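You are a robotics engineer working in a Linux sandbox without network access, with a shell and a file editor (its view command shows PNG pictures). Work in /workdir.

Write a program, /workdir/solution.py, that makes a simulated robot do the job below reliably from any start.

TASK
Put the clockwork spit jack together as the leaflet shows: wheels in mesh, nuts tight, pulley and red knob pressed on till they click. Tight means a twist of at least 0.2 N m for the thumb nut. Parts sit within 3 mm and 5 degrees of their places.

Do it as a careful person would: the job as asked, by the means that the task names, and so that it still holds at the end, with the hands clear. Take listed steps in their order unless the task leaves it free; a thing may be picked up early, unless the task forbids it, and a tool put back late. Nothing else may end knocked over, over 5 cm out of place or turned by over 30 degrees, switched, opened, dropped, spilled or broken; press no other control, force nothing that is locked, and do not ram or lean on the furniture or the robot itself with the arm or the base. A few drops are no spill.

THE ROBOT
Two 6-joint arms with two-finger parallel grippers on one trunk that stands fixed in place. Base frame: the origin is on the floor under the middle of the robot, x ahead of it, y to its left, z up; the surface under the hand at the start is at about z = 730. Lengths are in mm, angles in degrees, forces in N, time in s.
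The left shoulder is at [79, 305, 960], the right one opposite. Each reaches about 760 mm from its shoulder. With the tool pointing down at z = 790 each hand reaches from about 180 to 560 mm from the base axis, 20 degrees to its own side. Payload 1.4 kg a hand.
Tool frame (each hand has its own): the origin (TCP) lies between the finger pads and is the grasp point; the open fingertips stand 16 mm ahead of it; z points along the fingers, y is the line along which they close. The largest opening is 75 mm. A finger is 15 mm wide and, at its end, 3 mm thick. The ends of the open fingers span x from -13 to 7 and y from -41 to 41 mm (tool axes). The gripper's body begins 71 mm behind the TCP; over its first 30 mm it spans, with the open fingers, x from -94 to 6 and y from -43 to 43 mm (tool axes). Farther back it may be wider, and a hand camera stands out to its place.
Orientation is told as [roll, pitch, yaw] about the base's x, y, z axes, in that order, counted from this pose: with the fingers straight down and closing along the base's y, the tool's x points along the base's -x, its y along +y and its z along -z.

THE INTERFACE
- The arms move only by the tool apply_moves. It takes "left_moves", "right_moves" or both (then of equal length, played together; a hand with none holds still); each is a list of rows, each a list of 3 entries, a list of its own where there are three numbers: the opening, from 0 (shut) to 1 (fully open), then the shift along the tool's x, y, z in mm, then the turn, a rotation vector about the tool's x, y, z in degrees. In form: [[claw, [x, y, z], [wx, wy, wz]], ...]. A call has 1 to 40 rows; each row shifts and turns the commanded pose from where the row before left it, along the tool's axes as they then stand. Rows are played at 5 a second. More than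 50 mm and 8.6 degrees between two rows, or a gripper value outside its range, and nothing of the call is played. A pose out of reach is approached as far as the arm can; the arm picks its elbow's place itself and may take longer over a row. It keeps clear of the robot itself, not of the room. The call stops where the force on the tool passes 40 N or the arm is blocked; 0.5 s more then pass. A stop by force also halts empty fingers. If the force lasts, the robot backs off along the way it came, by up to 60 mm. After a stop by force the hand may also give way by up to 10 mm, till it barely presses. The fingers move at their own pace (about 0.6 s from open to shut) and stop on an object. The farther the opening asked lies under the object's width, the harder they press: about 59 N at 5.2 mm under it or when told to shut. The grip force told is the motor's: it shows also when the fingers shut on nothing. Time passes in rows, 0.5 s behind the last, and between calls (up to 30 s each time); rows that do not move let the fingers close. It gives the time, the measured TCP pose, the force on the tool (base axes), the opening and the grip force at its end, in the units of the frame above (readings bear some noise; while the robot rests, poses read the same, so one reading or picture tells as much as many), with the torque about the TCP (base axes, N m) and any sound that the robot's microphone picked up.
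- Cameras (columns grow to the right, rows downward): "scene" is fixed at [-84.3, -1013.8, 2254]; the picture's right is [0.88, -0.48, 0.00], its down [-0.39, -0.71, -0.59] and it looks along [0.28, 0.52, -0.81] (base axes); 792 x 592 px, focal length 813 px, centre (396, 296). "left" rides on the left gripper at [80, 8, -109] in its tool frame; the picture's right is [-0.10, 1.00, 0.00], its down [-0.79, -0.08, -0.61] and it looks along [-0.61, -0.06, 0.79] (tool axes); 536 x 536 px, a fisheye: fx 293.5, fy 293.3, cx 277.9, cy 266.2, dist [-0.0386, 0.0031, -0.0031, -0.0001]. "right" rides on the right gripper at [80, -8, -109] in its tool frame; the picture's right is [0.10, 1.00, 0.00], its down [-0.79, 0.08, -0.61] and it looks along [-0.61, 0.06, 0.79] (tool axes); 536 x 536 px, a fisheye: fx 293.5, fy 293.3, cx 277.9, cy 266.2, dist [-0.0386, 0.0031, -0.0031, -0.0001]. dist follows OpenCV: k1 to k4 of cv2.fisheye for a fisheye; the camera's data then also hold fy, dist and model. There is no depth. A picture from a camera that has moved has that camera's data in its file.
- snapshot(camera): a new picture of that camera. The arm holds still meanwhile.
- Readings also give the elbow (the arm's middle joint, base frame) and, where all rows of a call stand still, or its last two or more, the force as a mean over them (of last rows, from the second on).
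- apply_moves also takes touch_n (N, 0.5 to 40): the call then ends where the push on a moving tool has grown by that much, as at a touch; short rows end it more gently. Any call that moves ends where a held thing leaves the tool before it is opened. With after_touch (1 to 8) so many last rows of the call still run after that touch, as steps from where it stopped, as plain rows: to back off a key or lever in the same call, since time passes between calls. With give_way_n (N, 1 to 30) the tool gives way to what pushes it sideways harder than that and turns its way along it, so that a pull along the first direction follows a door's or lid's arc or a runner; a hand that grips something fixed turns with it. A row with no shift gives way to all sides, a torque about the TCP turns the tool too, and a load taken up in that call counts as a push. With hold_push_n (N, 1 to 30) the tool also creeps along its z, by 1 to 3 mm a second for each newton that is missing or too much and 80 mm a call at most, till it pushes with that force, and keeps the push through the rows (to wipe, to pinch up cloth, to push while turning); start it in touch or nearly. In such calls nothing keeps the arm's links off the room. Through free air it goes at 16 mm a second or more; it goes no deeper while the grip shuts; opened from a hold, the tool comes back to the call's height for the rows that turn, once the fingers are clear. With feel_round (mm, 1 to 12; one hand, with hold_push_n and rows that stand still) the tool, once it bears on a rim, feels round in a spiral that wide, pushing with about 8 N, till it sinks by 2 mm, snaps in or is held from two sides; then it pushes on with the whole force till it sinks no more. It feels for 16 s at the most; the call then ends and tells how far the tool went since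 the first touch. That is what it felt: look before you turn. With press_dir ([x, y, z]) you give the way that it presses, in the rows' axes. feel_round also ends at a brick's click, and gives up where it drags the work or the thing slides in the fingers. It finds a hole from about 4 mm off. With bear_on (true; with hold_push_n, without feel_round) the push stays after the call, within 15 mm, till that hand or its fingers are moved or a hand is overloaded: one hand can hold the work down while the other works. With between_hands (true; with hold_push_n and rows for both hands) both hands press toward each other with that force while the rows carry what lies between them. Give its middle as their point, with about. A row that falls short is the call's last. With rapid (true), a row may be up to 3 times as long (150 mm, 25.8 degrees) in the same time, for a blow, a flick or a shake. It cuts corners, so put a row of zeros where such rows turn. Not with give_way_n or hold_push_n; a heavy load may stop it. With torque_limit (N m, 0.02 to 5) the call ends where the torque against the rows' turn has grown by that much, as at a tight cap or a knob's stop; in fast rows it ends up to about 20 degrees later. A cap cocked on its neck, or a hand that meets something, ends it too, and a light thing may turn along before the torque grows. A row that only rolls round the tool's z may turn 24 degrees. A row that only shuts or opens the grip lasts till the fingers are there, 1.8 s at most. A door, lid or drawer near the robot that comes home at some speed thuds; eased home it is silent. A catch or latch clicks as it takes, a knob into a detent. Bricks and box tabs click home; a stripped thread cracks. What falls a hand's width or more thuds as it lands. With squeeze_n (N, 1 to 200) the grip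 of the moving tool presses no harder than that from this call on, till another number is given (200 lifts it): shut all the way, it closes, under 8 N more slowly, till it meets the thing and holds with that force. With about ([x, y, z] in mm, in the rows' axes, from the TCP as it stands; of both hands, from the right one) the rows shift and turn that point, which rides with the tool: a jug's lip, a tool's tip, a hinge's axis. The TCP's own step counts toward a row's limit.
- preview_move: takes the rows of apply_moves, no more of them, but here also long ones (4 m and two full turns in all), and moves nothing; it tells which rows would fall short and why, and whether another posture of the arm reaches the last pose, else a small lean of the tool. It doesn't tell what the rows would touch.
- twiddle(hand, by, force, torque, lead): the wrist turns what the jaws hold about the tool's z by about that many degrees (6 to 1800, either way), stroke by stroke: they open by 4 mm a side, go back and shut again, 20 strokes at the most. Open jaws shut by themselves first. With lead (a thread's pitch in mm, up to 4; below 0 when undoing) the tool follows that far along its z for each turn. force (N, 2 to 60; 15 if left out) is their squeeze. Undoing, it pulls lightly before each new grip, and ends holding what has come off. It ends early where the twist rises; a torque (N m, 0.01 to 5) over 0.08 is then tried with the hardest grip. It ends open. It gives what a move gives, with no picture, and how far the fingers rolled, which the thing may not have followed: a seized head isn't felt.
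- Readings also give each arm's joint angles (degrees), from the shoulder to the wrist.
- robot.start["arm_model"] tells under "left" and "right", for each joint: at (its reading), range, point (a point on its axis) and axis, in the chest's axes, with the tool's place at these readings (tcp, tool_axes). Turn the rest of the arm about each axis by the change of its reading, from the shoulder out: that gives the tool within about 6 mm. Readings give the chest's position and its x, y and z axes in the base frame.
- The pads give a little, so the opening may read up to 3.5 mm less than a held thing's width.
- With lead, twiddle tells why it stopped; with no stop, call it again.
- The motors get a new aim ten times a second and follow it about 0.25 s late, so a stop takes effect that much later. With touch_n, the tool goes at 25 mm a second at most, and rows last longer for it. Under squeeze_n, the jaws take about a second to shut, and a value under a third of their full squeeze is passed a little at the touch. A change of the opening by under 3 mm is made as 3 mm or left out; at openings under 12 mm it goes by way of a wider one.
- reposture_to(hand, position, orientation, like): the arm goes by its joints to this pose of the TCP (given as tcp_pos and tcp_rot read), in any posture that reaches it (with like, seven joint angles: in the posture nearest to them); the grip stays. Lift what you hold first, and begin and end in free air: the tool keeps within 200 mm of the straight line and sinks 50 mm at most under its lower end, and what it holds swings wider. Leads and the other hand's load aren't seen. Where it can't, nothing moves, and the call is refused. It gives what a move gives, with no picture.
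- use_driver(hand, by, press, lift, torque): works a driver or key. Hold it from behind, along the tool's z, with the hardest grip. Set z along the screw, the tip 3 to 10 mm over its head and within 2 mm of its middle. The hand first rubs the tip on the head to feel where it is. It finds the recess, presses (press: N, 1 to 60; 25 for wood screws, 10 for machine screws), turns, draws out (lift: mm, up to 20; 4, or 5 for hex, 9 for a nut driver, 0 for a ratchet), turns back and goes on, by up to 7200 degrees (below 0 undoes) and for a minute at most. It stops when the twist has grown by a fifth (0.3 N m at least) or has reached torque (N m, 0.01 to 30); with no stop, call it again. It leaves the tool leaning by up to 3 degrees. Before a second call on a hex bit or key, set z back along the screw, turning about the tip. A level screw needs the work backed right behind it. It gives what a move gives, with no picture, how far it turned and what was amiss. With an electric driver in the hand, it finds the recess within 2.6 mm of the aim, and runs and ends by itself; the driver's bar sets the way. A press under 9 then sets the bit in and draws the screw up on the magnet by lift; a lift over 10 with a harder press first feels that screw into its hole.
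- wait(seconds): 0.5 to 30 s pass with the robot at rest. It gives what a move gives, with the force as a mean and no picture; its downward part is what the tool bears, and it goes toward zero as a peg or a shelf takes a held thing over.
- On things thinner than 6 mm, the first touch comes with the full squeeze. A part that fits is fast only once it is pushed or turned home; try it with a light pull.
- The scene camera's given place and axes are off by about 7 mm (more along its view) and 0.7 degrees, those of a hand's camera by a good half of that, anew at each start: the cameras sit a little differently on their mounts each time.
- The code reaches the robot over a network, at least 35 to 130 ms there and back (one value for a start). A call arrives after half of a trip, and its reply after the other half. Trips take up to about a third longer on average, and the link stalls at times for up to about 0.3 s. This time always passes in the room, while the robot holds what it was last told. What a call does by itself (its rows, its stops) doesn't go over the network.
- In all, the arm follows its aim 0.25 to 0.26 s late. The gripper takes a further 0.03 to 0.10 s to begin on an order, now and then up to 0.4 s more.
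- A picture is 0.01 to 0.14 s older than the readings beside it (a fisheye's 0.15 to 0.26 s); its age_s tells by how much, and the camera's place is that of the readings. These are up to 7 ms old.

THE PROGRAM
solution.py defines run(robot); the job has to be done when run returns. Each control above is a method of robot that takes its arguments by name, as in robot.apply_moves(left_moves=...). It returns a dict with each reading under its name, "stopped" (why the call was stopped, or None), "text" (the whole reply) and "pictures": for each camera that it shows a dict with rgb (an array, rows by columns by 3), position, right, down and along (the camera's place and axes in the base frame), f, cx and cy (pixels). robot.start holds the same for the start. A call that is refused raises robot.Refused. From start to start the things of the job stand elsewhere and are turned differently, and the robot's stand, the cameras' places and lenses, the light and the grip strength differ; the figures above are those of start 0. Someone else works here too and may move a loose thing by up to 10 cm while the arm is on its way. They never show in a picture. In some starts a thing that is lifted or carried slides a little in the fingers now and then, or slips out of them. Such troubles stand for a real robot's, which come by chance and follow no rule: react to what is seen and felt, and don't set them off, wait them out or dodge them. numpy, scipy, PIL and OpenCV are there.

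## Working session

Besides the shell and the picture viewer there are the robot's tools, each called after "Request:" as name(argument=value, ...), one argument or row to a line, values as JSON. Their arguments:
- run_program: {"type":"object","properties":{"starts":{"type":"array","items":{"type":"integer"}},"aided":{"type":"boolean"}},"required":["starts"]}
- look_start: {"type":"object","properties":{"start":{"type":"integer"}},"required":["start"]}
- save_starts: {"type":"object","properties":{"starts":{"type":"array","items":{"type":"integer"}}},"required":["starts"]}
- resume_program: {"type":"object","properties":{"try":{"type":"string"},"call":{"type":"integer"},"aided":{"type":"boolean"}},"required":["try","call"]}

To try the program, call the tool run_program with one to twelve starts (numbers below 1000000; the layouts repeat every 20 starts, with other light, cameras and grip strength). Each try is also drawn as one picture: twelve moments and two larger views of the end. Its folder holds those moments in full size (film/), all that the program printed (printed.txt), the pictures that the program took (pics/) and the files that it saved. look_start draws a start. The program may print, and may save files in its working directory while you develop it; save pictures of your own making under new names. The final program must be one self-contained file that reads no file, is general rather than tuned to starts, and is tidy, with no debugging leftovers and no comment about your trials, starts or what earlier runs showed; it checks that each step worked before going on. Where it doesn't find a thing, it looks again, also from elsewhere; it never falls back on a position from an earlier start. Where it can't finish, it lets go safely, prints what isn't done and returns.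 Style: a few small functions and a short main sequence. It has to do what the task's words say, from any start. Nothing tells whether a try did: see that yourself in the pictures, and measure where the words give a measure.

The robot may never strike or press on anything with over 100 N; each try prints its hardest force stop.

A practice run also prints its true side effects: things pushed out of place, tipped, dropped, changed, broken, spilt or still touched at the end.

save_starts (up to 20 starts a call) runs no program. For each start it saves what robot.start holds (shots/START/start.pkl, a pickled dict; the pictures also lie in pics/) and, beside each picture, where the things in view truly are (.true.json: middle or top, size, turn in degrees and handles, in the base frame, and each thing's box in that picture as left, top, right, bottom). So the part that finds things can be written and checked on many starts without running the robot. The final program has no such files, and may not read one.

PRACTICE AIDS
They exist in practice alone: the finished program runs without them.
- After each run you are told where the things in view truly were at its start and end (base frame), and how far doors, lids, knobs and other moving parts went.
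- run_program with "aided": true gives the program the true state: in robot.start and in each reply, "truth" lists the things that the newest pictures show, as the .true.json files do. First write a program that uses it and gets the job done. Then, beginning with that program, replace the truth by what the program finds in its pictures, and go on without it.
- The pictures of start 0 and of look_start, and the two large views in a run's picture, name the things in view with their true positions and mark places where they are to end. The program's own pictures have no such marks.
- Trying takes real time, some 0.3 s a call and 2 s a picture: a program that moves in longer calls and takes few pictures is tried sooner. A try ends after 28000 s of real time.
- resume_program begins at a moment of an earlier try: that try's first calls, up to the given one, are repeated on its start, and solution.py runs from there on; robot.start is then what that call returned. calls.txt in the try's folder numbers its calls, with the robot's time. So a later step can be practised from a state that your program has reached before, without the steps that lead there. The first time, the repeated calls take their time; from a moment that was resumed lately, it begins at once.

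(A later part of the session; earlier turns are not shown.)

```bash
cd /workdir && cat src/80_main.py src/90_run.py src/62_look.py
```

```text
# ---------------------------------------------------------------- the job

TRIES = 8    # for each step


def whole_jack():
    return Shape(FRAME.placed(pose()), *[seat.kind.shape.placed(seat_pose(pose(), seat, seat.yaws[0])) for seat in SEATS])


def footing(T, point):
    """How far a point lies outside the frame's plate, with the frame at T."""
    return np.linalg.norm(np.maximum(np.abs(carry(inverse(T), point)[:2]) - FRAME.corners.max(0)[:2], 0))


def in_the_way(bench, site):
    """A loose part that would lie too near the jack on this site to be taken up with ease."""
    for thing in bench.loose:
        distance = footing(site, thing.middle) - thing.shape.radius
        if distance < 100:
            plain = taking(bench, bench.relief(), thing.kind, thing.T @ thing.kind.twins)[0].min()
            beside = taking(bench, Relief([bench.mat, Thing(whole_jack(), site), *bench.loose]), thing.kind, thing.T @ thing.kind.twins)[0].min()
            if distance < 12 or beside > plain + REGRASP:
                return thing


def choose_site(bench):
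    """The frame's place for the work: on the bare table within easy reach of both hands, with few parts in the way."""
    sites = [pose([x, y, TABLE_TOP], turn(UP, heading(bench.mat.T[:3, 0]) - 90)) for x in range(280, 351, 5) for y in range(-60, 61, 10)]
    sites = [T for T in sites if 70 - TABLE_HALF[0] < carry(inverse(bench.mat.T), T[:3, 3])[0] < -195]
    return min(sites, key=lambda T: np.linalg.norm(T[:2, 3] - SITE) / 60
               + sum(np.clip((60 - footing(T, thing.middle)) / 30, 0, 1) for thing in bench.loose))


def bring_frame(bench):
    """Clears a place in front of the robot and carries the frame there."""
    site = choose_site(bench)
    while thing := in_the_way(bench, site):
        stops = list(rests(thing, free_spots(bench, thing), False))
        aside = Stop(np.concatenate([stop.poses for stop in stops]), np.concatenate([stop.extra for stop in stops]), 25, False)
        arm = fetch(bench, lambda: thing, aside)
        put_down(bench, arm, next_stop(bench, arm, [aside])[1])
    yaws = np.arange(0, 360, 15)
    poses = np.array([site @ pose(R=turn(UP, yaw)) for yaw in yaws])
    free = (bench.relief(bench.frame).room(poses, FRAME.skin(6.0)) > 4) | (yaws % 180 == 0)
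    goal = Stop(poses[free], np.where(yaws % 180, 3 * REGRASP + np.abs(wrap(yaws, 180)) / 10, yaws / 90)[free], 45, False)
    while min(frame.apart(bench.frame.T, T) @ np.array([1, 4]) for T in poses[::12]) > 40:
        arm = fetch(bench, lambda: bench.frame, goal)
        put_down(bench, arm, next_stop(bench, arm, [goal])[1])
        follow_jack(bench, arm.look())


def part_for(bench, seat):
    """The handiest loose part for a seat."""
    if not any(thing.kind is seat.kind for thing in bench.loose):
        search(bench, seat.kind)
    place = seat_pose(bench.frame.T, seat)[:3, 3]
    return min((thing for thing in bench.loose if thing.kind is seat.kind), key=lambda thing: np.linalg.norm(thing.middle - place))


def fill(bench, seat):
    """Puts a part on a seat and makes it fast."""
    if thing := next((thing for thing in bench.seated if thing.seat == seat), None):
        check_seat(bench, thing, [])
    else:
        thing = mount(bench, fetch(bench, lambda: part_for(bench, seat), seat_stop(bench, seat)), seat)
    if seat.kind is nut:
        screw_down(bench, thing)


def persist(bench, step, *arguments):
    """Does a step, beginning anew with empty hands where something goes amiss."""
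    for arm in bench.arms:
        arm.wish, arm.shunned = None, []
    for tries in range(TRIES):
        try:
            if tries:
                recover(bench)
            return step(bench, *arguments)
        except Stuck as trouble:
            say('TROUBLE', trouble)
            if tries == TRIES - 1:
                raise
def run(robot):
    bench = Bench(robot)
    try:
        get_bearings(bench)
        persist(bench, bring_frame)
        for seat in SEATS:
            persist(bench, fill, seat)
    except (Stuck, robot.Refused) as trouble:
        print(f"Not done, as {trouble}:", ", ".join(seat.kind.name for seat in SEATS if seat not in [thing.seat for thing in bench.seated]))
        with suppress(Stuck):
            recover(bench)
    for arm in bench.arms:
        with suppress(Stuck):
            bench.park(arm)
# ---------------------------------------------------------------- finding things

SURE, LIKELY = 30, 14    # merits of a match
DISCS = {nut: 9.5, ratchet: 4.5, pulley: 6.5, knob: 7}    # parts that look much the same turned over about this height
ROUND_FRAME = [((-120, 120, 250), -60), ((-220, 0, 200), 0), ((-100, -60, 260), 60), ((-40, 200, 230), 60), ((-200, 150, 330), -30), ((-60, 40, 240), -90)]


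def overlaps(kind, T, bodies):
    """Whether a part at this pose would lie inside one of the bodies."""
    points = carry(T, kind.shape.skin(4.0))
    return any((shape.distance(carry(inverse(B), points)) < -1).mean() > 0.08 for shape, B in bodies)


def squared(T, views):
    """The ratchet's pose, turned by whole teeth till its square hole lies as the views show it."""
    flat, corners = np.add.outer(np.arange(-8, 8.1, 0.4), 1j * np.arange(-8, 8.1, 0.4)), 0
    for view in views:
        seen = fit(RATCHET, T, [view], np.array([1.5, 1.5, 1, 0.5, 0.5, 1]), (2, 1.5, 1, 0.7))[0]
        face = np.dstack([flat.real, flat.imag, np.full(flat.shape, 9.0 * (carry(inverse(T), view.eye)[2] > 4.5))])
        grey = sample(view.rgb, view.project(carry(seen, face))).mean(2)
        hollow = np.abs(grey - np.median(grey[np.abs(flat) > 5.5])) * (np.abs(flat) < 6)
        hollow = np.minimum(hollow, np.median(hollow[np.abs(flat) < 3]))
        offset = flat - np.average(flat, weights=hollow ** 2 + 1e-9)
        corners -= (hollow * np.exp(4j * np.angle(offset) - (np.abs(offset) - 3.7) ** 2 / 1.6)).sum()
    return T @ pose(R=turn(UP, 30 * round(np.angle(corners, deg=True) / 120)))


def borne_out(kind, T, view):
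    """How much the finer edges of a disc speak for its pose, and the shade in its bore if that is open below only."""
    T = fit(kind.shape, T, [view], np.array([1.5, 1.5, 1.5, 4, 4, 4]), (2, 1.5, 1, 1, 0.7, 0.7))[0]
    found, count = view.pull(kind.shape, T, (), 0.7)[2:]
    ring = np.array([turn(UP, angle)[:, 0] for angle in range(0, 360, 30)]) * kind.shape.radius
    bore, face = np.median(sample(view.rgb, view.project(carry(T, [0.12 * ring, 0.5 * ring]))).mean(2), 1)
    shown = kind in (pulley, knob) and unit(T[:3, 3] - view.eye) @ T[:3, 2] > 0.25
    return found - 0.3 * count + shown * 30 * (min(np.log((face + 5) / (bore + 5)), 0.6) - 0.25)


def turned_over(kind, T, views):
    """By how much the views bear out a disc's pose better if it is turned over."""
    over = [T @ pose([0, 0, 2 * DISCS[kind]], OVER @ turn(UP, yaw)) for yaw in (0, 10, 20)[:3 if kind is ratchet else 1]]
    poses = [fit(kind.shape, guess, views, np.array([2, 2, 2, 6, 6, 6]), (2, 1.5, 1, 1))[0] for guess in [T, *over]]
    merits = [sum(borne_out(kind, guess, view) for view in views) + 3 * guess[2, 2] for guess in poses]
    say('way up', kind.name, round(angle_between(T[:3, 2], UP)), len(views), np.round(merits))
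    return max(merits[1:]) - merits[0]


def examine(bench, kind, point, views, floors=()):
    """How much speaks for a part that lies anyhow near a point, on the table or at one of the given heights, and its pose."""
    views, bodies, R = best_views(views, point), bench.bodies_near(point), attitudes(kind)
    floors = [*floors, *[MAT_TOP + BLOCKS[2]] * (kind is bridge), *bench.floors(point)]
    merit, T = recognise(kind, R, point, floors, views, bodies) if views else (0, None)
    if merit > LIKELY / 2 and kind in DISCS and turned_over(kind, T, views) > 0:
        merit, T = recognise(kind, R[R[:, :, 2] @ T[:3, 2] < -0.9], carry(T, kind.shape.middle), floors, views, bodies)
    if T is None or overlaps(kind, T, bodies + [(MAT_SHAPE, raised(bench.mat.T, -2)), (LEAFLET, bench.mat.T)]):
        return 0, None
    T = raised(T, max(0, TABLE_TOP - carry(T, kind.shape.corners)[:, 2].min()))
    return merit, squared(T, views) if kind is ratchet else kind.nearest(T, pose()) if kind is pillar else T


def confirm(bench, thing, views):
    """How much speaks for a thing lying about as it did, and its pose now."""
    R = np.array([turn(UP, angle) @ thing.T[:3, :3] for angle in (0, -5, 5, -10, 10)])
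    merit, T = recognise(thing.kind, R, thing.middle, [carry(thing.T, thing.shape.corners)[:, 2].min()], views, bench.bodies_near(thing.middle, thing))
    return (0, None) if T is None else (merit, thing.kind.nearest(T, thing.T))


def guesses_from(bench, views, clear):
    """For each heap in the views that is so clear, the best match of each missing kind: its rough merit, kind and middle."""
    grid = carry(bench.mat.T, np.stack(np.meshgrid(np.arange(-330, 125, 3), np.arange(-550, 551, 3), [0], indexing="ij"), -1)[:, :, 0])
    heaps, found = clutter(views, grid, [bench.mat.body] + [thing.body for thing in bench.things]), []
    peaks = (heaps == cv2.dilate(heaps, np.ones((7, 7)))) & (heaps > clear)
    for centre in grid[1:-1, 1:-1][peaks[1:-1, 1:-1]] + 13 * UP:
        bodies = bench.bodies_near(centre)
        if all(shape.distance(carry(inverse(T), centre - np.outer([0, 6, 20], UP))).min() > 9 for shape, T in bodies):
            clues = [Evidence(view, centre, bodies) for view in best_views(views, centre)]
            for kind in bench.missing if clues else []:
                poses, scores = matches(kind, attitudes(kind), bench.floors(centre), clues)
                found.append((0.55 * scores[0], kind, carry(poses[0], kind.shape.middle)))
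    return found


def take_stock(bench, views, guesses, least):
    """Adds those of the missing parts that the views show near the guesses, the surest first."""
    queue = [(*guess, None, None) for guess in guesses]
    while queue := sorted((entry for entry in queue if entry[0] > least and entry[1] in bench.missing), key=lambda entry: entry[0]):
        merit, kind, point, T, neighbours = queue.pop()
        bodies = bench.bodies_near(point, reach=45)
        if neighbours == len(bodies):
            bench.things.append(Thing(kind.shape, T, kind))
            bench.things[-1].sure = upright(T, 2) and merit > SURE
            say('found', kind.name, round(merit), point, round(angle_between(T[:3, 2], UP)))
        elif all(shape.distance(carry(inverse(B), point[None]))[0] > 2 for shape, B in bodies):
            merit, T = examine(bench, kind, point, views)
            if T is not None:
                point = carry(T, kind.shape.middle)
                queue.append((merit, kind, point, T, len(bench.bodies_near(point, reach=45))))


def review(bench, views):
    """Forgets the loose parts that the views show to be gone."""
    for thing in bench.loose:
        near = [view for view in best_views(views, thing.middle, 4) if np.linalg.norm(view.eye - thing.middle) < 320]
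        if len(near) > 1 and sum(view.sees(thing.middle[None], bench.bodies_near(thing.middle, thing))[0] for view in near) > 1:
            merit = confirm(bench, thing, near)[0]
            say('review', thing.kind.name, round(merit))
            if merit < LIKELY:
                bench.things.remove(thing)


def survey(bench, depths):
    """Pictures of the whole length of the mat, at these distances beyond its middle."""
    views = []
    for arm in bench.arms[::-1]:
        side = np.sign(arm.base[1])
        for row, y in enumerate((70, 250, 430)):
            for column, x in enumerate(depths[::(-1) ** row]):
                for aside in (-100, 100)[::(-1) ** column]:
                    views += bench.look_at(arm, carry(bench.mat.T, [x, side * y, 0]), np.array([-60 if aside * x > 0 else 20, side * aside, 215]))
    return views


def look_round(bench, point, height):
    """Pictures of a point from four sides."""
    arm = min(bench.arms, key=lambda arm: np.linalg.norm(arm.base - point))
    outward = heading(point - arm.base)
    offsets = [turn(UP, outward + angle) @ [0.55 * height, 0, height] for angle in (30, 120, 210, 300)]
    return [steadied(view, bench.mat) for offset in offsets for view in bench.look_at(arm, point, offset)]


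def inspect(bench, thing):
    """Looks closely at a part whose pose is in doubt."""
    views, low = look_round(bench, thing.middle, 160), carry(thing.T, thing.shape.corners)[:, 2].min()
    floors = [low] * int(low > MAT_TOP + 5)
    bench.things.remove(thing)
    merit, T = examine(bench, thing.kind, thing.middle, views, floors)
    if merit > LIKELY:
        merit, T = max((merit, T), examine(bench, thing.kind, carry(T, thing.shape.middle), views, floors), key=lambda found: found[0])
    say('inspect', thing.kind.name, round(merit), T is not None and (thing.kind.apart(T, thing.T), round(angle_between(T[:3, 2], UP))))
    snap(views[0], thing.middle, thing.shape.radius + 25, [(thing.shape, thing.T if T is None else T)], f'inspect {merit:.0f}')
    if merit < LIKELY:
        bench.lost[thing.kind] = thing.middle
        raise Stuck(f"the {thing.kind.name} isn't where it was")
    thing.T, thing.sure = T, True
    bench.things.append(thing)


def find_jack(bench):
    """Looks for the frame, with all that sits on it, round the place where it last was."""
    kind, middle = Kind("jack", bench.jack(), frame.weight, [], [0]), bench.frame.middle
    views, tried = look_round(bench, middle, 260), []
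    for x, y in product(range(-110, 111, 55), repeat=2):
        clues = [Evidence(view, middle + [x, y, 0], (), cell_for(kind)) for view in views]
        poses, scores = matches(kind, attitudes(kind), (MAT_TOP, TABLE_TOP), clues)
        tried.append((scores[0], poses[0]))
    fits = [fit(kind.shape, T, views, np.array([6, 6, 6, 3, 3, 4]), (6, 4, 3, 2, 1.5, 1, 1)) for _, T in sorted(tried, key=lambda pair: -pair[0])[:5]]
    T, share, _ = max(fits, key=lambda found: found[1])
    say('find jack', [round(f[1], 2) for f in fits], gap(T, bench.frame.T))
    snap(views[0], carry(T, FRAME.middle), 140, [(kind.shape, T)], f'refound {share:.2f}')
    if share < 0.3:
        raise Stuck("the frame is nowhere to be seen")
    bench.move_jack(level(T, min(MAT_TOP, TABLE_TOP, key=lambda floor: abs(floor - T[2, 3]))) if upright(T, 2) else T)
    bench.frame.sure = True


def search(bench, kind):
    """Looks for a part: round the place where it was lost, then all over the table."""
    views, count = [], len([thing for thing in bench.things if thing.kind is kind])
    stages = [(lambda: look_round(bench, np.r_[bench.lost.pop(kind)[:2], MAT_TOP], 215), 0.5, SURE)] * (kind in bench.lost)
    for look, clear, least in stages + [(lambda: [steadied(view, bench.mat) for view in survey(bench, (-230, -100, 60))], 0.58, SURE), (list, 0.4, LIKELY)]:
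        views += look()
        review(bench, views)
        take_stock(bench, views, guesses_from(bench, views, clear), least)
        if len([thing for thing in bench.things if thing.kind is kind]) > count:
            return
    raise Stuck(f"a {kind.name} is nowhere to be seen")


def recalibrate(bench, views, sightings):
    calibrate(bench.arms, sightings)
    for view in views:
        view.arm.own(view, view.q, view.width)


def first_sight(bench):
    """Finds each camera's place on its mount, and about where the frame stands."""
    best = (None, 0.0)
    for x, y in (540, 60), (560, 220), (640, 0):
        for arm in bench.arms:
            side = np.sign(arm.base[1])
            for view in bench.look_at(arm, np.array([x, side * y, MAT_TOP]), np.array([-170, side * 120, 290])):
                arm.grip(15)
                find_mount(arm, [view, arm.look()])
                best = max(best, find_frame(arm.own(view, view.q, view.width)), key=lambda found: found[1])
        if best[1] > 0.4:
            return best[0][:3, 3]
    raise Stuck("the frame is nowhere to be seen")


def get_bearings(bench):
    """Calibrates the arms and their cameras on the frame and the mat, and takes stock of the parts."""
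    target, views = first_sight(bench) + 20 * UP, []
    for arm, (offset, roll) in product(bench.arms, ROUND_FRAME):
        side = np.sign(arm.base[1])
        views += bench.look_at(arm, target, np.multiply(offset, [1, side, 1]), roll * side)
    found = [(view, T, information) for view in views for T, share, information in [find_frame(view)] if share > 0.4]
    found = [(view, T, information) for view, T, information in found if sum(T[:3, 0] @ other[:3, 0] for _, other, _ in found) > 0]
    if len(found) < 4:
        raise Stuck("the frame doesn't show clearly")
    bench.frame.T = level(found[0][1], MAT_TOP)
    recalibrate(bench, views, [Sighting(view, bench.frame, inverse(view.T) @ T, information) for view, T, information in found])
    recalibrate(bench, views, sightings_of(bench.frame, views))
    bench.mat.T = find_mat(views, bench.frame.T[:3, 3])[0]
    views += survey(bench, (-100, 60))
    for _ in range(2):
        near = [view for view in views if np.linalg.norm(view.eye - bench.frame.middle) < 400]
        recalibrate(bench, views, sightings_of(bench.frame, near) + sightings_of(bench.mat, views, [bench.frame.body]))
    for arm in bench.arms:
        arm.white = white_of([view for view in views if view.arm is arm][-6:], bench.mat)
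    bench.things, bench.frame.sure, views = [bench.frame], True, [steadied(view, bench.mat) for view in views]
    take_stock(bench, views, [(np.inf, bridge, carry(bench.mat.T, BLOCKS))], SURE)
    take_stock(bench, views, guesses_from(bench, views, 0.58), LIKELY)
```

```bash
cd /workdir && cat src/65_plan.py src/27_kinds.py t/common.py build.py; cat tr.sh l.sh ed.py
```

```text
# ---------------------------------------------------------------- choosing grasps

Stop = namedtuple("Stop", "poses extra rise final")    # poses to put a part in next, and what each costs from there on
TO_WRIST = unit(np.array([-44.0, 0, -215]))    # a push along this line doesn't bend the wrist
REGRASP = 4.0    # what one more move costs
SITE = np.array([310, 0])    # where both hands work with ease
LEDGES = [(ARBOR[0] - 20, 0, PLATE + 23.5), (15, 0, DECK), (-88, 13, DECK)]    # on the barrel and on the bridge


def hardship(arm, relief, grasps, poses, rise, pushed=False, least=-1.0):
    """How awkward each of the grasps is with the part at each of the poses."""
    tools = poses[None] @ np.array([grasp.T for grasp in grasps])[:, None]
    cost = np.full(tools.shape[:2], np.inf)
    for width in {grasp.width for grasp in grasps}:
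        ok = np.array([grasp.width == width for grasp in grasps])[:, None] & (tools[..., 2, 2] < -0.3) & (np.abs(tools[..., 2, 1]) < 0.55)
        ok[ok] = carry_all(tools[ok], WRIST.corners[::2])[..., 2].min(1) > TABLE_TOP + 6
        ease = np.minimum(arm.ease(tools[ok]), arm.ease(pose([0, 0, rise]) @ tools[ok]) + 2)
        ok[ok] = ease > 4
        ease, tool = ease[ease > 4], tools[ok]
        room = relief.hand_room(tool, width + GAPS[0])
        room[room < 1] = np.maximum(room[room < 1], np.minimum(relief.hand_room(tool[room < 1], width + GAPS[-1]), 2) / 2 - 0.5)
        aslant = (25 if pushed else 1) * (1 - (tool[:, 2, :3] @ TO_WRIST) ** 2)
        cost[ok] = np.where(room >= least, (12 / ease) ** 2 + 2 / np.maximum(room, 1) + 3 * np.maximum(1 - room, 0) + aslant + 8 * tool[:, 2, 1] ** 2, np.inf)
    return cost + sum(REGRASP * (np.linalg.norm((tools - T) * [1, 1, 1, 0.02], axis=(2, 3)) < 0.7) for T in arm.shunned)


def taking(bench, relief, kind, poses):
    """For each arm and grasp: what it costs to take a part at the best of some poses that are all the same, and that pose."""
    cost = np.concatenate([hardship(arm, relief, kind.grasps, poses, 25) for arm in bench.arms])
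    return cost.min(1) + np.tile([grasp.flaw for grasp in kind.grasps], 2), poses[cost.argmin(1)]


def leaving(bench, relief, kind, stop):
    """For each arm and grasp, what it costs to put a part at a stop."""
    return np.concatenate([hardship(arm, relief, kind.grasps, stop.poses, stop.rise, stop.final) + stop.extra for arm in bench.arms]).min(1)


def resting(shape, spot, R):
    """The pose in which a thing with these axes touches down with its middle over the spot."""
    middle = R @ shape.middle
    return pose([spot[0] - middle[0], spot[1] - middle[1], spot[2] - (shape.corners @ R[2]).min()], R)


def rests(thing, spots, lying, risk=0.0):
    """Stops on the spots: upright or nearly; if lying, also as the part lies now, and a disc on its edge."""
    kind, yaws = thing.kind, [turn(UP, yaw) for yaw in range(0, 360, 30)]
    axes = yaws[:max(1, 12 // len(kind.spins))]
    if lying:
        axes = axes + [yaw @ thing.T[:3, :3] for yaw in yaws if not upright(thing.T, 40)]
        axes = axes + [yaw @ ON_EDGE for yaw in yaws if kind.lean and thing.T[2, 2] < -0.5]
    for spot, R in product(spots, axes):
        tilts = [tilt for tilt in (0, -15, 15, -30, 30) if abs(tilt) <= kind.lean]
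        spins = [spin for spin in kind.spins[:, :3, :3] if R[2, 2] > 0.7 or abs((R @ spin)[2, 1]) < 0.3 or len(kind.spins) < 5]
        poses = [resting(kind.shape, spot, R @ spin @ turn([0, 1, 0], tilt)) for tilt in tilts for spin in spins]
        yield Stop(np.array(poses), np.repeat(risk + (spot[2] < MAT_TOP - 1) + np.abs(tilts) / 10, len(spins)), 25, False)


def free_spots(bench, without, half=55):
    """Level places with room round them, handy for either arm: on the mat, where parts show best, and on the table."""
    top = bench.relief(without).tops[0].reshape(Relief.SIZE)[::3, ::3]
    places = np.dstack([np.stack(np.indices(top.shape), -1) * 3.0 + Relief.LOW, top])
    on_table = (np.abs(carry(inverse(bench.mat.T), places)[..., :2]) < TABLE_HALF - half - 20).all(-1)
    window = cv2.getStructuringElement(cv2.MORPH_ELLIPSE, (2 * (half // 3) + 1,) * 2)
    free = on_table & (cv2.dilate(top, window) - cv2.erode(top, window) < 1) & (np.linalg.norm(places[..., :2] - SITE, axis=2) > 230)
    floors = [places[free & (np.abs(top - height) < 1)] for height in (MAT_TOP, TABLE_TOP)]
    return [floor[np.linalg.norm((floor[:, :2] - [330, y]) * [1, 0.6], axis=1).argmin()] for floor in floors if len(floor) for y in (280, -280)]


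def ledges(bench, thing):
    """Free places on the jack, where a slim part can be stood up with the hand far aslant."""
    relief, foot = bench.relief(thing), thing.shape.corners[thing.shape.corners[:, 2] < 16]
    spots = carry(bench.frame.T, LEDGES)
    return [spot for spot in spots if relief.room(pose(spot + UP)[None], foot)[0] > 0 > relief.room(pose(spot - UP)[None], np.zeros((1, 3)))[0]]


def plan(bench, thing, goal):
    """The arm and grasp that begin the easiest way to bring a part to the goal, and the stops on such ways."""
    kind, stops = thing.kind, [goal]
    first, starts = taking(bench, bench.relief(), kind, thing.T @ kind.twins)
    relief = bench.relief(without=thing)
    onward = leaving(bench, relief, kind, goal)
    if (first + onward).min() > 2.2 * REGRASP and kind is not frame:
        stages = [*rests(thing, free_spots(bench, thing), True), *rests(thing, ledges(bench, thing), False, REGRASP)]
        puts, takes = [leaving(bench, relief, kind, stop) for stop in stages], [taking(bench, relief, kind, stop.poses[stop.extra == stop.extra.min()])[0] for stop in stages]
        for _ in range(3):
            further = [REGRASP + (take + onward).min() for take in takes]
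            onward = np.min([onward] + [put + cost for put, cost in zip(puts, further)], 0)
        stops += [stop._replace(extra=stop.extra + cost) for stop, cost in zip(stages, further)]
    best = np.argmin(first + onward)
    say('plan', kind.name, round(angle_between(thing.T[:3, 2], UP)), 'cost', first[best].round(1), onward[best].round(1), len(stops))
    if not np.isfinite(first[best] + onward[best]):
        raise Stuck(f"no grasp brings the {kind.name} to its place")
    thing.T = starts[best]
    return bench.arms[best // len(kind.grasps)], kind.grasps[best % len(kind.grasps)], stops


def next_stop(bench, arm, stops):
    """The best of the stops for a part as it lies in the hand, and its pose there."""
    grasp, relief = Grasp(inverse(arm.held), round(arm.width + 1), 0), bench.relief()
    costs = [hardship(arm, relief, [grasp], stop.poses, stop.rise, stop.final, -3)[0] + stop.extra for stop in stops]
    stop, cost = min(zip(stops, costs), key=lambda pair: pair[1].min())
    say('next', stop.final, cost.min().round(1), round(angle_between(stop.poses[cost.argmin()][:3, 2], UP)))
    if not np.isfinite(cost.min()):
        raise Stuck(f"the {arm.thing.kind.name} can't be put down as it is held")
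    arm.wish = stop.poses[cost.argmin()] @ grasp.T
    return stop, stop.poses[cost.argmin()]
# ---------------------------------------------------------------- the parts, and how they can be held

Grasp = namedtuple("Grasp", "T width flaw")    # the tool's pose in the part's axes, the width held, and what speaks against it
Hold = namedtuple("Hold", "low high width floor azimuths at flaw", defaults=(0, [0], (0, 0), 0))    # an upright band that the pads may take
PAD_POINTS = np.array([[2.0, 0, 13.5], [2, 0, 11], [0, 0, 7], [-1, 0, 2]])
FINGERS_DOWN = np.diag([-1.0, 1.0, -1.0])
ROUND = range(0, 360, 10)


def leaning(azimuth, pitch):
    """The tool's axes with the fingers pointing so far off straight down, toward the azimuth."""
    return turn(UP, azimuth) @ turn([0, 1, 0], -pitch) @ FINGERS_DOWN


class Kind:
    """A sort of part. Spins are the turns about its axis that change nothing, and flip is such a turn end for end."""

    def __init__(self, name, shape, weight, holds, spins=ROUND, flip=None, lean=0):
        self.name, self.shape, self.weight, self.holds, self.flip = name, shape, weight, holds, flip
        self.lean = lean    # degrees off upright from which it still drops on its foot
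        self.spins = np.array([pose(R=turn(UP, angle)) for angle in spins])
        self.twins = self.spins if flip is None else np.concatenate([self.spins, flip @ self.spins])

    def nearest(self, T, like):
        """T at the spin and flip that come nearest to another pose."""
        T = T if self.flip is None or T[:3, 2] @ like[:3, 2] > 0 else T @ self.flip
        M = inverse(T) @ like
        angle, period = np.degrees(np.arctan2(M[1, 0] - M[0, 1], M[0, 0] + M[1, 1])), 360 / len(self.spins)
        return T @ pose(R=turn(UP, angle if len(self.spins) == len(ROUND) else round(angle / period) * period))

    def apart(self, A, B):
        """How far two poses lie apart, in millimetres and degrees."""
        A = self.nearest(A, B)
        return np.linalg.norm(carry(A, self.shape.middle) - carry(B, self.shape.middle)), np.linalg.norm(gap(A, B)[3:])

    @cached_property
    def grasps(self):
        found, tip = [], fingers(0).corners[fingers(0).corners[:, 2] > 0]
        skin = self.shape.skin(2.5 if self.weight < 3 else 5.0)
        for (rank, hold), pitch, pad in product(enumerate(self.holds), range(-140, 141, 10) if self.weight < 3 else range(-20, 61, 10), PAD_POINTS):
            R, middle = leaning(0, pitch), (hold.low + hold.high) / 2
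            clear = max(middle, hold.floor + 2 - ((tip - pad) @ R[2]).min())    # a height at which the fingertips keep off the floor
            for height in {clear, middle} if abs(pitch) > 40 and clear > middle + 2 else {clear}:
                line = pad + np.outer(np.arange(hold.low, hold.high, 0.5) - height, R[2])
                contact = 0.5 * (fingers(0).distance(line + [0, 1, 0]) < 0).sum()
                for azimuth in hold.azimuths if contact >= 4 else []:
                    T = pose([*hold.at, height], leaning(azimuth, pitch)) @ pose(-pad)
                    points = carry(inverse(T), skin)
                    if fingers(round(hold.width) + 5).distance(points).min() > 1 and WRIST.distance(points).min() > 5:
                        found.append(Grasp(T, hold.width, hold.flaw + 0.3 * rank + 6 / contact + pad[2] / 20 + 1.5 * (pad[2] > 12)))
        return found


OVER = turn([1, 0, 0], 180)
frame = Kind("frame", FRAME, 12.3, [Hold(28, 58, 6, 22, ROUND[::2], PINS[0])], [0])
barrel = Kind("spring barrel", BARREL, 2.0, [Hold(34, 55, 16, 26)], lean=15)
large_wheel = Kind("large wheel", LARGE_WHEEL, 1.0, [Hold(37, 55, 15.6, 33), Hold(55, 69, 9.8, 55)])
small_wheel = Kind("small wheel", SMALL_WHEEL, 0.7, [Hold(38, 55, 15.6, 39), Hold(8, 24, 12.6)])
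fly = Kind("fly", FLY, 0.5, [Hold(43, 55, 12.4, 43.5, (0, 180)), Hold(43, 55, 42.4, 0, (90, 270)), Hold(8, 30, 12.4, 0, ROUND[::2])], (0, 180))
pillar = Kind("pillar", PILLAR, 0.5, [Hold(28, 56, 15.6), Hold(49, 56, 15.8), Hold(22, 34, 15.2)], flip=pose([0, 0, 56], OVER))
bridge = Kind("bridge", BRIDGE, 3.0, [Hold(0, 4.9, 37.3, -12, (0, 180), (-22, 0.2)), Hold(4.9, 26.2, 9.6, 5, (80, 90, 100, 260, 270, 280), BELL_POST, 3)], [0])
nut = Kind("thumb nut", NUT, 0.4, [Hold(4, 15, 25.2, 1)], lean=15)
ratchet = Kind("ratchet", RATCHET, 0.3, [Hold(0, 9, 31.6, 0, (0, 30, 60))], range(0, 360, 90), lean=30)
pawl = Kind("pawl", PAWL, 0.1, [Hold(0, 9, 12, 0, (0, 180, 20, 200, -20, 160, 40, 220)), Hold(0, 9, 28.3, 0, (90, 270), (8.1, 0), 2)], [0], lean=15)
key = Kind("key", KEY, 0.3, [Hold(25, 38, 4.6, 25, (0, 180)), Hold(0, 20, 12.4, 0, (0, 90, 180, 270)), Hold(26, 36, 44.8, 0, (90, 270))], (0, 180))
pulley = Kind("pulley", PULLEY, 0.1, [Hold(0, 13, 30.2)], lean=30)
bell = Kind("bell", BELL, 0.8, [Hold(19.6, 30.4, 15.8, 19.5), Hold(0, 8, 49)], lean=30)
knob = Kind("red knob", KNOB, 0.05, [Hold(0, 12, 13.2)], lean=15)

# A part's place in the frame's axes. Lead is how far it goes down from its peg's tip, sink how much of that it goes unforced,
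# and catch how far off the tip it still slips over it.
Seat = namedtuple("Seat", "kind at height lead sink catch yaws", defaults=[7, 1.7, (0,)])
SEATS = [Seat(barrel, ARBOR, PLATE, 81.5), Seat(large_wheel, PINS[0], PLATE, 46), Seat(small_wheel, PINS[1], PLATE, 46),
         Seat(fly, PINS[2], PLATE, 46, yaws=range(0, 180, 15)), *[Seat(pillar, at, PLATE, 72.2) for at in STUDS],
         Seat(bridge, (0, 0), DECK - 4.9, 25), *[Seat(nut, at, DECK, 11.3, 5) for at in STUDS],
         Seat(ratchet, ARBOR, DECK, 21, catch=1.0), Seat(pawl, PAWL_PIN, DECK, 13, yaws=(-25,)), Seat(key, ARBOR, DECK + 9, 12, catch=0.8),
         Seat(pulley, PINS[0], DECK + 1.5, 8.5, 6.5), Seat(bell, BELL_POST, DECK + 4, 19), Seat(knob, BELL_POST, DECK + 34, 5.8, 4.5)]
import pickle,time,sys,io,glob,traceback,os,resource
np.set_printoptions(precision=1,suppress=True,linewidth=220,legacy='1.25')
cv2.setNumThreads(1)
G=globals()
class Rec:
    def __init__(s,robot,n=0): s.r=robot; s.start=robot.start; s.Refused=robot.Refused; s.n=n; s.f=open('log.txt','w',buffering=1); s.truth=robot.start.get('truth') or []; G['LOG']=s; s.clock=0
    def say(s,*a): print(f'[{s.n}]',*a,file=s.f)
    def __getattr__(s,name):
        def call(**k):
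            r=getattr(s.r,name)(**k); s.n+=name!='preview_move'
            if r.get('truth'): s.truth=r['truth']
            if name!='snapshot':
                side=k.get('hand') or ('left' if 'left_moves' in k else 'right'); o={a:b for a,b in k.items() if 'moves' not in a}; s.clock=r.get('clock')
                extra=[l for l in r['text'].split('\n') if l and 'joints allow' not in l and 'stops so far' not in l and not l.startswith(('left_','right_','clock','chest','truth'))]
                s.say(side[0],len(k.get(side+'_moves',[])),o or '',r.get(side+'_tcp_pos'),'F',r.get(side+'_wrist_force'),'M',r.get(side+'_torque'),'w',r.get(side+'_gripper_width'),r.get(side+'_gripper_force'),'!! '*bool(extra)+' | '.join(extra)[:300])
            return r
        return call
def say(*a): LOG.say('##',*a)
class Pk(pickle.Pickler):
    def persistent_id(s,o):
        if isinstance(o,(Rec,)): return 'LOG'
        if isinstance(o,Seat): return ('seat',SEATS.index(o))
        if isinstance(o,(type,Shape,Kind)):
            for k,v in G.items():
                if v is o: return k
class Upk(pickle.Unpickler):
    def persistent_load(s,k): return SEATS[k[1]] if isinstance(k,tuple) else G[k]
def keep(name,o):
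    o.known=(None,None)
    for a in o.arms: a.picture=dict(a.picture,rgb=np.zeros((536,536,0),np.uint8))
    Pk(open(f'{name}.pk','wb')).dump((LOG.n,o)); say('=====',name,'clock',LOG.clock,'cpu',round(time.process_time()),'MB',resource.getrusage(0).ru_maxrss//1024,time.strftime('%H:%M'))
def back(robot,path):
    Rec(robot); LOG.n,o=Upk(open(path,'rb')).load()
    for a in o.arms: a.clicked=False; a.wish=None; a.shunned=[]
    return o
def snap(v,c,half,things,name):
    c=np.array(c,float); z=unit(c-v.eye); x=unit(np.cross(z,UP)) if abs(z[2])<0.97 else unit(np.cross(v.T[:3,1],z)); y=np.cross(z,x); scale=150/half
    a,b=np.meshgrid((np.arange(300)-150)/scale,(np.arange(300)-150)/scale); im=cv2.remap(v.rgb,v.project(c+a[...,None]*x+b[...,None]*y).astype(np.float32),None,cv2.INTER_CUBIC)
    im=(255*(im/255)**.65).astype(np.uint8); L=np.linalg.norm(c-v.eye)
    for k,(s,T) in enumerate(things):
        for p in v.trace(s,T,[t for j,t in enumerate(things) if j!=k],2.5)[0]-v.eye:
            u=int(round(p@x/(p@z)*L*scale+150)); w=int(round(p@y/(p@z)*L*scale+150))
            if 0<=u<299 and 0<=w<299: im[w:w+1+(half<60),u:u+1+(half<60)]=[(0,255,0),(255,0,255),(0,255,255),(255,0,0)][k%4]
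    cv2.putText(im,f'{LOG.n} {name}',(2,14),0,.5,(255,255,0),1); cv2.imwrite(f'x{LOG.n:04d}_{name.split()[0]}.jpg',im[...,::-1])
    with open('views.pk','ab') as f: pickle.dump((LOG.n,name,v.arm.side,v.q,v.width,v.T,[T for s,T in things],LOG.truth),f)
_persist=persist
def persist(bench,step,*a):
    keep('s%d'%SEATS.index(a[0]) if a else step.__name__,bench); return _persist(bench,step,*a)
_run=run
def run(robot):
    try: _run(Rec(robot))
    except Exception: say('CRASH',traceback.format_exc()); raise
    say('===== finished',LOG.clock,round(time.process_time()),time.strftime('%H:%M'))
def resume(robot,path,last=17):
    B=back(robot,path); name=os.path.basename(path)[:-3]; first=int(name[1:]) if name[0]=='s' else 0
    try:
        if name=='bring_frame': persist(B,bring_frame)
        for seat in SEATS[first:last]: persist(B,fill,seat)
        keep('s%d'%last,B)
    except Exception: say('CRASH',traceback.format_exc()); raise
    for a in B.arms: B.park(a)
_follow=Arm.follow
def follow_logged(s,path,claw=None,free=False,**o):
    q0,j0,lead0,bias0,aim0=s.q.copy(),s.joints.copy(),s.lead.copy(),s.bias.copy(),s.aim.copy()
    r=_follow(s,path,claw,free,**o)
    with open('arm.pk','ab') as f: pickle.dump((LOG.n,s.side,free,bool(r),q0,j0,lead0,bias0,aim0,np.array(path[-8:]),len(path),s.aim,s.lead,s.q,s.joints,s.thing and s.thing.kind.name,s.force,s.torque),f)
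    return r
Arm.follow=follow_logged
#!/usr/bin/env python3
"""build.py [test.py ...] : concatenates src (and tests) into solution.py; with no test, the debug lines are stripped"""
import glob,sys,re
parts=[open(f).read().strip('\n') for f in sorted(glob.glob('/workdir/src/*.py'))]
if len(sys.argv)==1: parts=['\n'.join(l for l in p.split('\n') if not re.match(r'\s*(say|snap)\(',l)) for p in parts]
parts+=[open(f).read() for f in sys.argv[1:]]
text='\n\n\n'.join(parts)+'\n'; compile(text,'solution.py','exec')
open('/workdir/solution.py','w').write(text)
#!/bin/bash
# tr.sh run : checkpoints and troubles, repeats folded
for d in /workdir/runs/$1*; do echo "--- ${d##*/}"; grep -E "TROUBLE|CRASH|SLID|!!|=====" $d/log.txt | grep -v "torque" | grep -v "!! [^|]*stops so far[^|]*$" | sed -E 's/## in hand.*SLID/SLID/; s/ [lr] [0-9]+ .*!! / /; s/## TROUBLE //; s/heard: //' | cut -c1-70 | awk '/=====/{printf "%s%s ", $4,$1; last=""; next}{n=$1; $1=""; if($0!=last) printf "<%s%s> ", n,$0; else printf "+"; last=$0}'; echo; done
L() { awk -F"[][]" -v a=$2 -v b=$3 '$2>=a && $2<=b' /workdir/runs/$1/log.txt | sed -E "s/!! stops so far: [0-9]+(, the hardest at [0-9]+ N)? *$//; s/array//g" | cut -c1-${4:-170}; }
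import glob
def sub(old,new,count=1):
    hits=[f for f in sorted(glob.glob('/workdir/src/*.py')) if old in open(f).read()]
    assert len(hits)==1 and (count!=1 or open(hits[0]).read().count(old)==1),(len(hits),old)
    s=open(hits[0]).read(); open(hits[0],'w').write(s.replace(old,new))
def fn(name,new):
    """replaces a top-level function (or a method, given with its indent) by new text"""
    import re
    ind=name[:len(name)-len(name.lstrip())]; name=name.strip()
    pat=re.compile(rf'^{ind}def {name}\(.*?(?=^\s{{0,{len(ind)}}}[^\s]|\Z)' if 0 else rf'^{ind}def {name}\([^\n]*\n(?:{ind}    [^\n]*\n|\n(?={ind}    ))*',re.M)
    hits=[f for f in sorted(glob.glob('/workdir/src/*.py')) if pat.search(open(f).read())]
    assert len(hits)==1,(name,hits)
    s=open(hits[0]).read(); assert len(pat.findall(s))==1,name
    open(hits[0],'w').write(pat.sub(lambda m:(new.strip('\n')+'\n') if new else '',s))
```

```bash
cd /workdir && grep -h "!!" runs/03[124]*/log.txt | sed -E 's/.*!! //; s/[0-9]+(\.[0-9]+)?/N/g' | cut -c1-160 | sort | uniq -c | sort -rn | head -30; cat src/30_views.py | sed -n 1,30p; cat t/x.py | head -40
```

```text
    923 stops so far: N, the hardest at N N
    780 stops so far: N
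     36 stopped in row N (left hand): the torque grew by the amount asked; the commanded pose is now the measured one
     16 stopped in row N (right hand): the torque grew by the amount asked; the commanded pose is now the measured one
     14 heard: snap
     10 right hand out of reach, approached as far as the arm can: row N (row N: joint N at its end (N is at the shoulder); short by N mm and N degrees)
      9 right hand out of reach, approached as far as the arm can: row N (row N: the arm can't take that pose from this posture; short by N mm and N degrees)
      3 stopped in row N (right hand): the arm was blocked; the commanded pose is now the measured one
      3 stopped in row N (left hand): the held thing left the tool; the commanded pose is now the measured one
      1 stops so far: N, the hardest at N N | stopped in row N (left hand): the force on the tool passed its limit at N N (the readings are from after the stop); the co
      1 stops so far: N | stopped in row N (right hand): the arm was blocked; the commanded pose is now the measured one
      1 stopped in row N (right hand): the held thing left the tool; the commanded pose is now the measured one
      1 stopped in row N (right hand): the force on the tool passed its limit at N N (the readings are from after the stop); the commanded pose is now the measured one
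      1 right hand out of reach, approached as far as the arm can: row N (row N: joint N at its end (N is at the shoulder); short by N mm and N degrees) | stopped in ro
      1 heard: thud
# ---------------------------------------------------------------- pictures

class View:
    """A picture with the pose T of its camera; masks are the things that ride with the camera."""

    def __init__(self, picture, T=None):
        self.rgb = picture["rgb"]
        self.focal = np.array([picture["f"], picture.get("fy", picture["f"])])
        self.centre = np.array([picture["cx"], picture["cy"]])
        self.dist = picture.get("dist")
        axes = np.array([picture["right"], picture["down"], picture["along"]]).T
        self.told = pose(picture["position"], Rotation.from_matrix(axes).as_matrix())
        self.T = self.told if T is None else T
        self.masks = []

    @property
    @lru_cache(14)
    def slopes(self):
        return slopes_of(self.rgb)

    def tints(self):
        """Redness, yellowness, brightness and grain at each pixel, all as logarithms."""
        red, green, blue = cv2.split(np.log(cv2.GaussianBlur(self.rgb.astype(np.float32), (0, 0), 0.8) + 8))
        grain = cv2.GaussianBlur(np.log(np.sqrt(np.linalg.norm(self.slopes, axis=2)) + 1), (0, 0), 1.5)
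        return np.dstack([red - green - 0.38 * (green - blue), green - blue, (red + green + blue) / 3, grain])

    @property
    def eye(self):
        return self.T[:3, 3]

def run(robot):
    R=Rec(robot); B=Bench(R); a=B.arms[1]; rng=np.random.default_rng(0)
    def resync():
        T=inverse(TRUNK)@a.chain(a.aim)[0]; like=np.insert(a.q,2,0.0)
        e=Rotation.from_matrix(T[:3,:3]@FINGERS_DOWN).as_euler('xyz',degrees=True)
        r=R.reposture_to(hand=a.side,position=T[:3,3].tolist(),orientation=e.tolist(),like=like.tolist()); a.note(r)
        say('resync',r['clock'],a.aim-a.q,r['text'][:600].replace('\n',' | '))
    def tour():
        M=[]
        for p,az,pi in (([400,-200,900],0,10),([320,0,880],40,0),([550,-300,860],-20,30),([350,-400,900],-50,0),([450,-100,900],20,20)):
            T=pose(p,leaning(az,pi)); path=a.line(T); a.follow(path+path[-1:]); M.append(path[-1]-a.joints)
        say('tour',LOG.clock,np.round(M,2).tolist())
    tour(); resync(); tour()
    R.apply_moves(right_moves=[[1,[10,-8,5],[2,-2,1]]]); tour(); resync(); tour()
    R.apply_moves(right_moves=[[1,[2,-1,1],[0.3,-0.3,0.2]]]); resync(); tour()
    for k in range(6):
        a.play([a.aim+rng.normal(0,1,6) for _ in range(38)]+[a.aim]*2)
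    tour(); resync(); tour()
```

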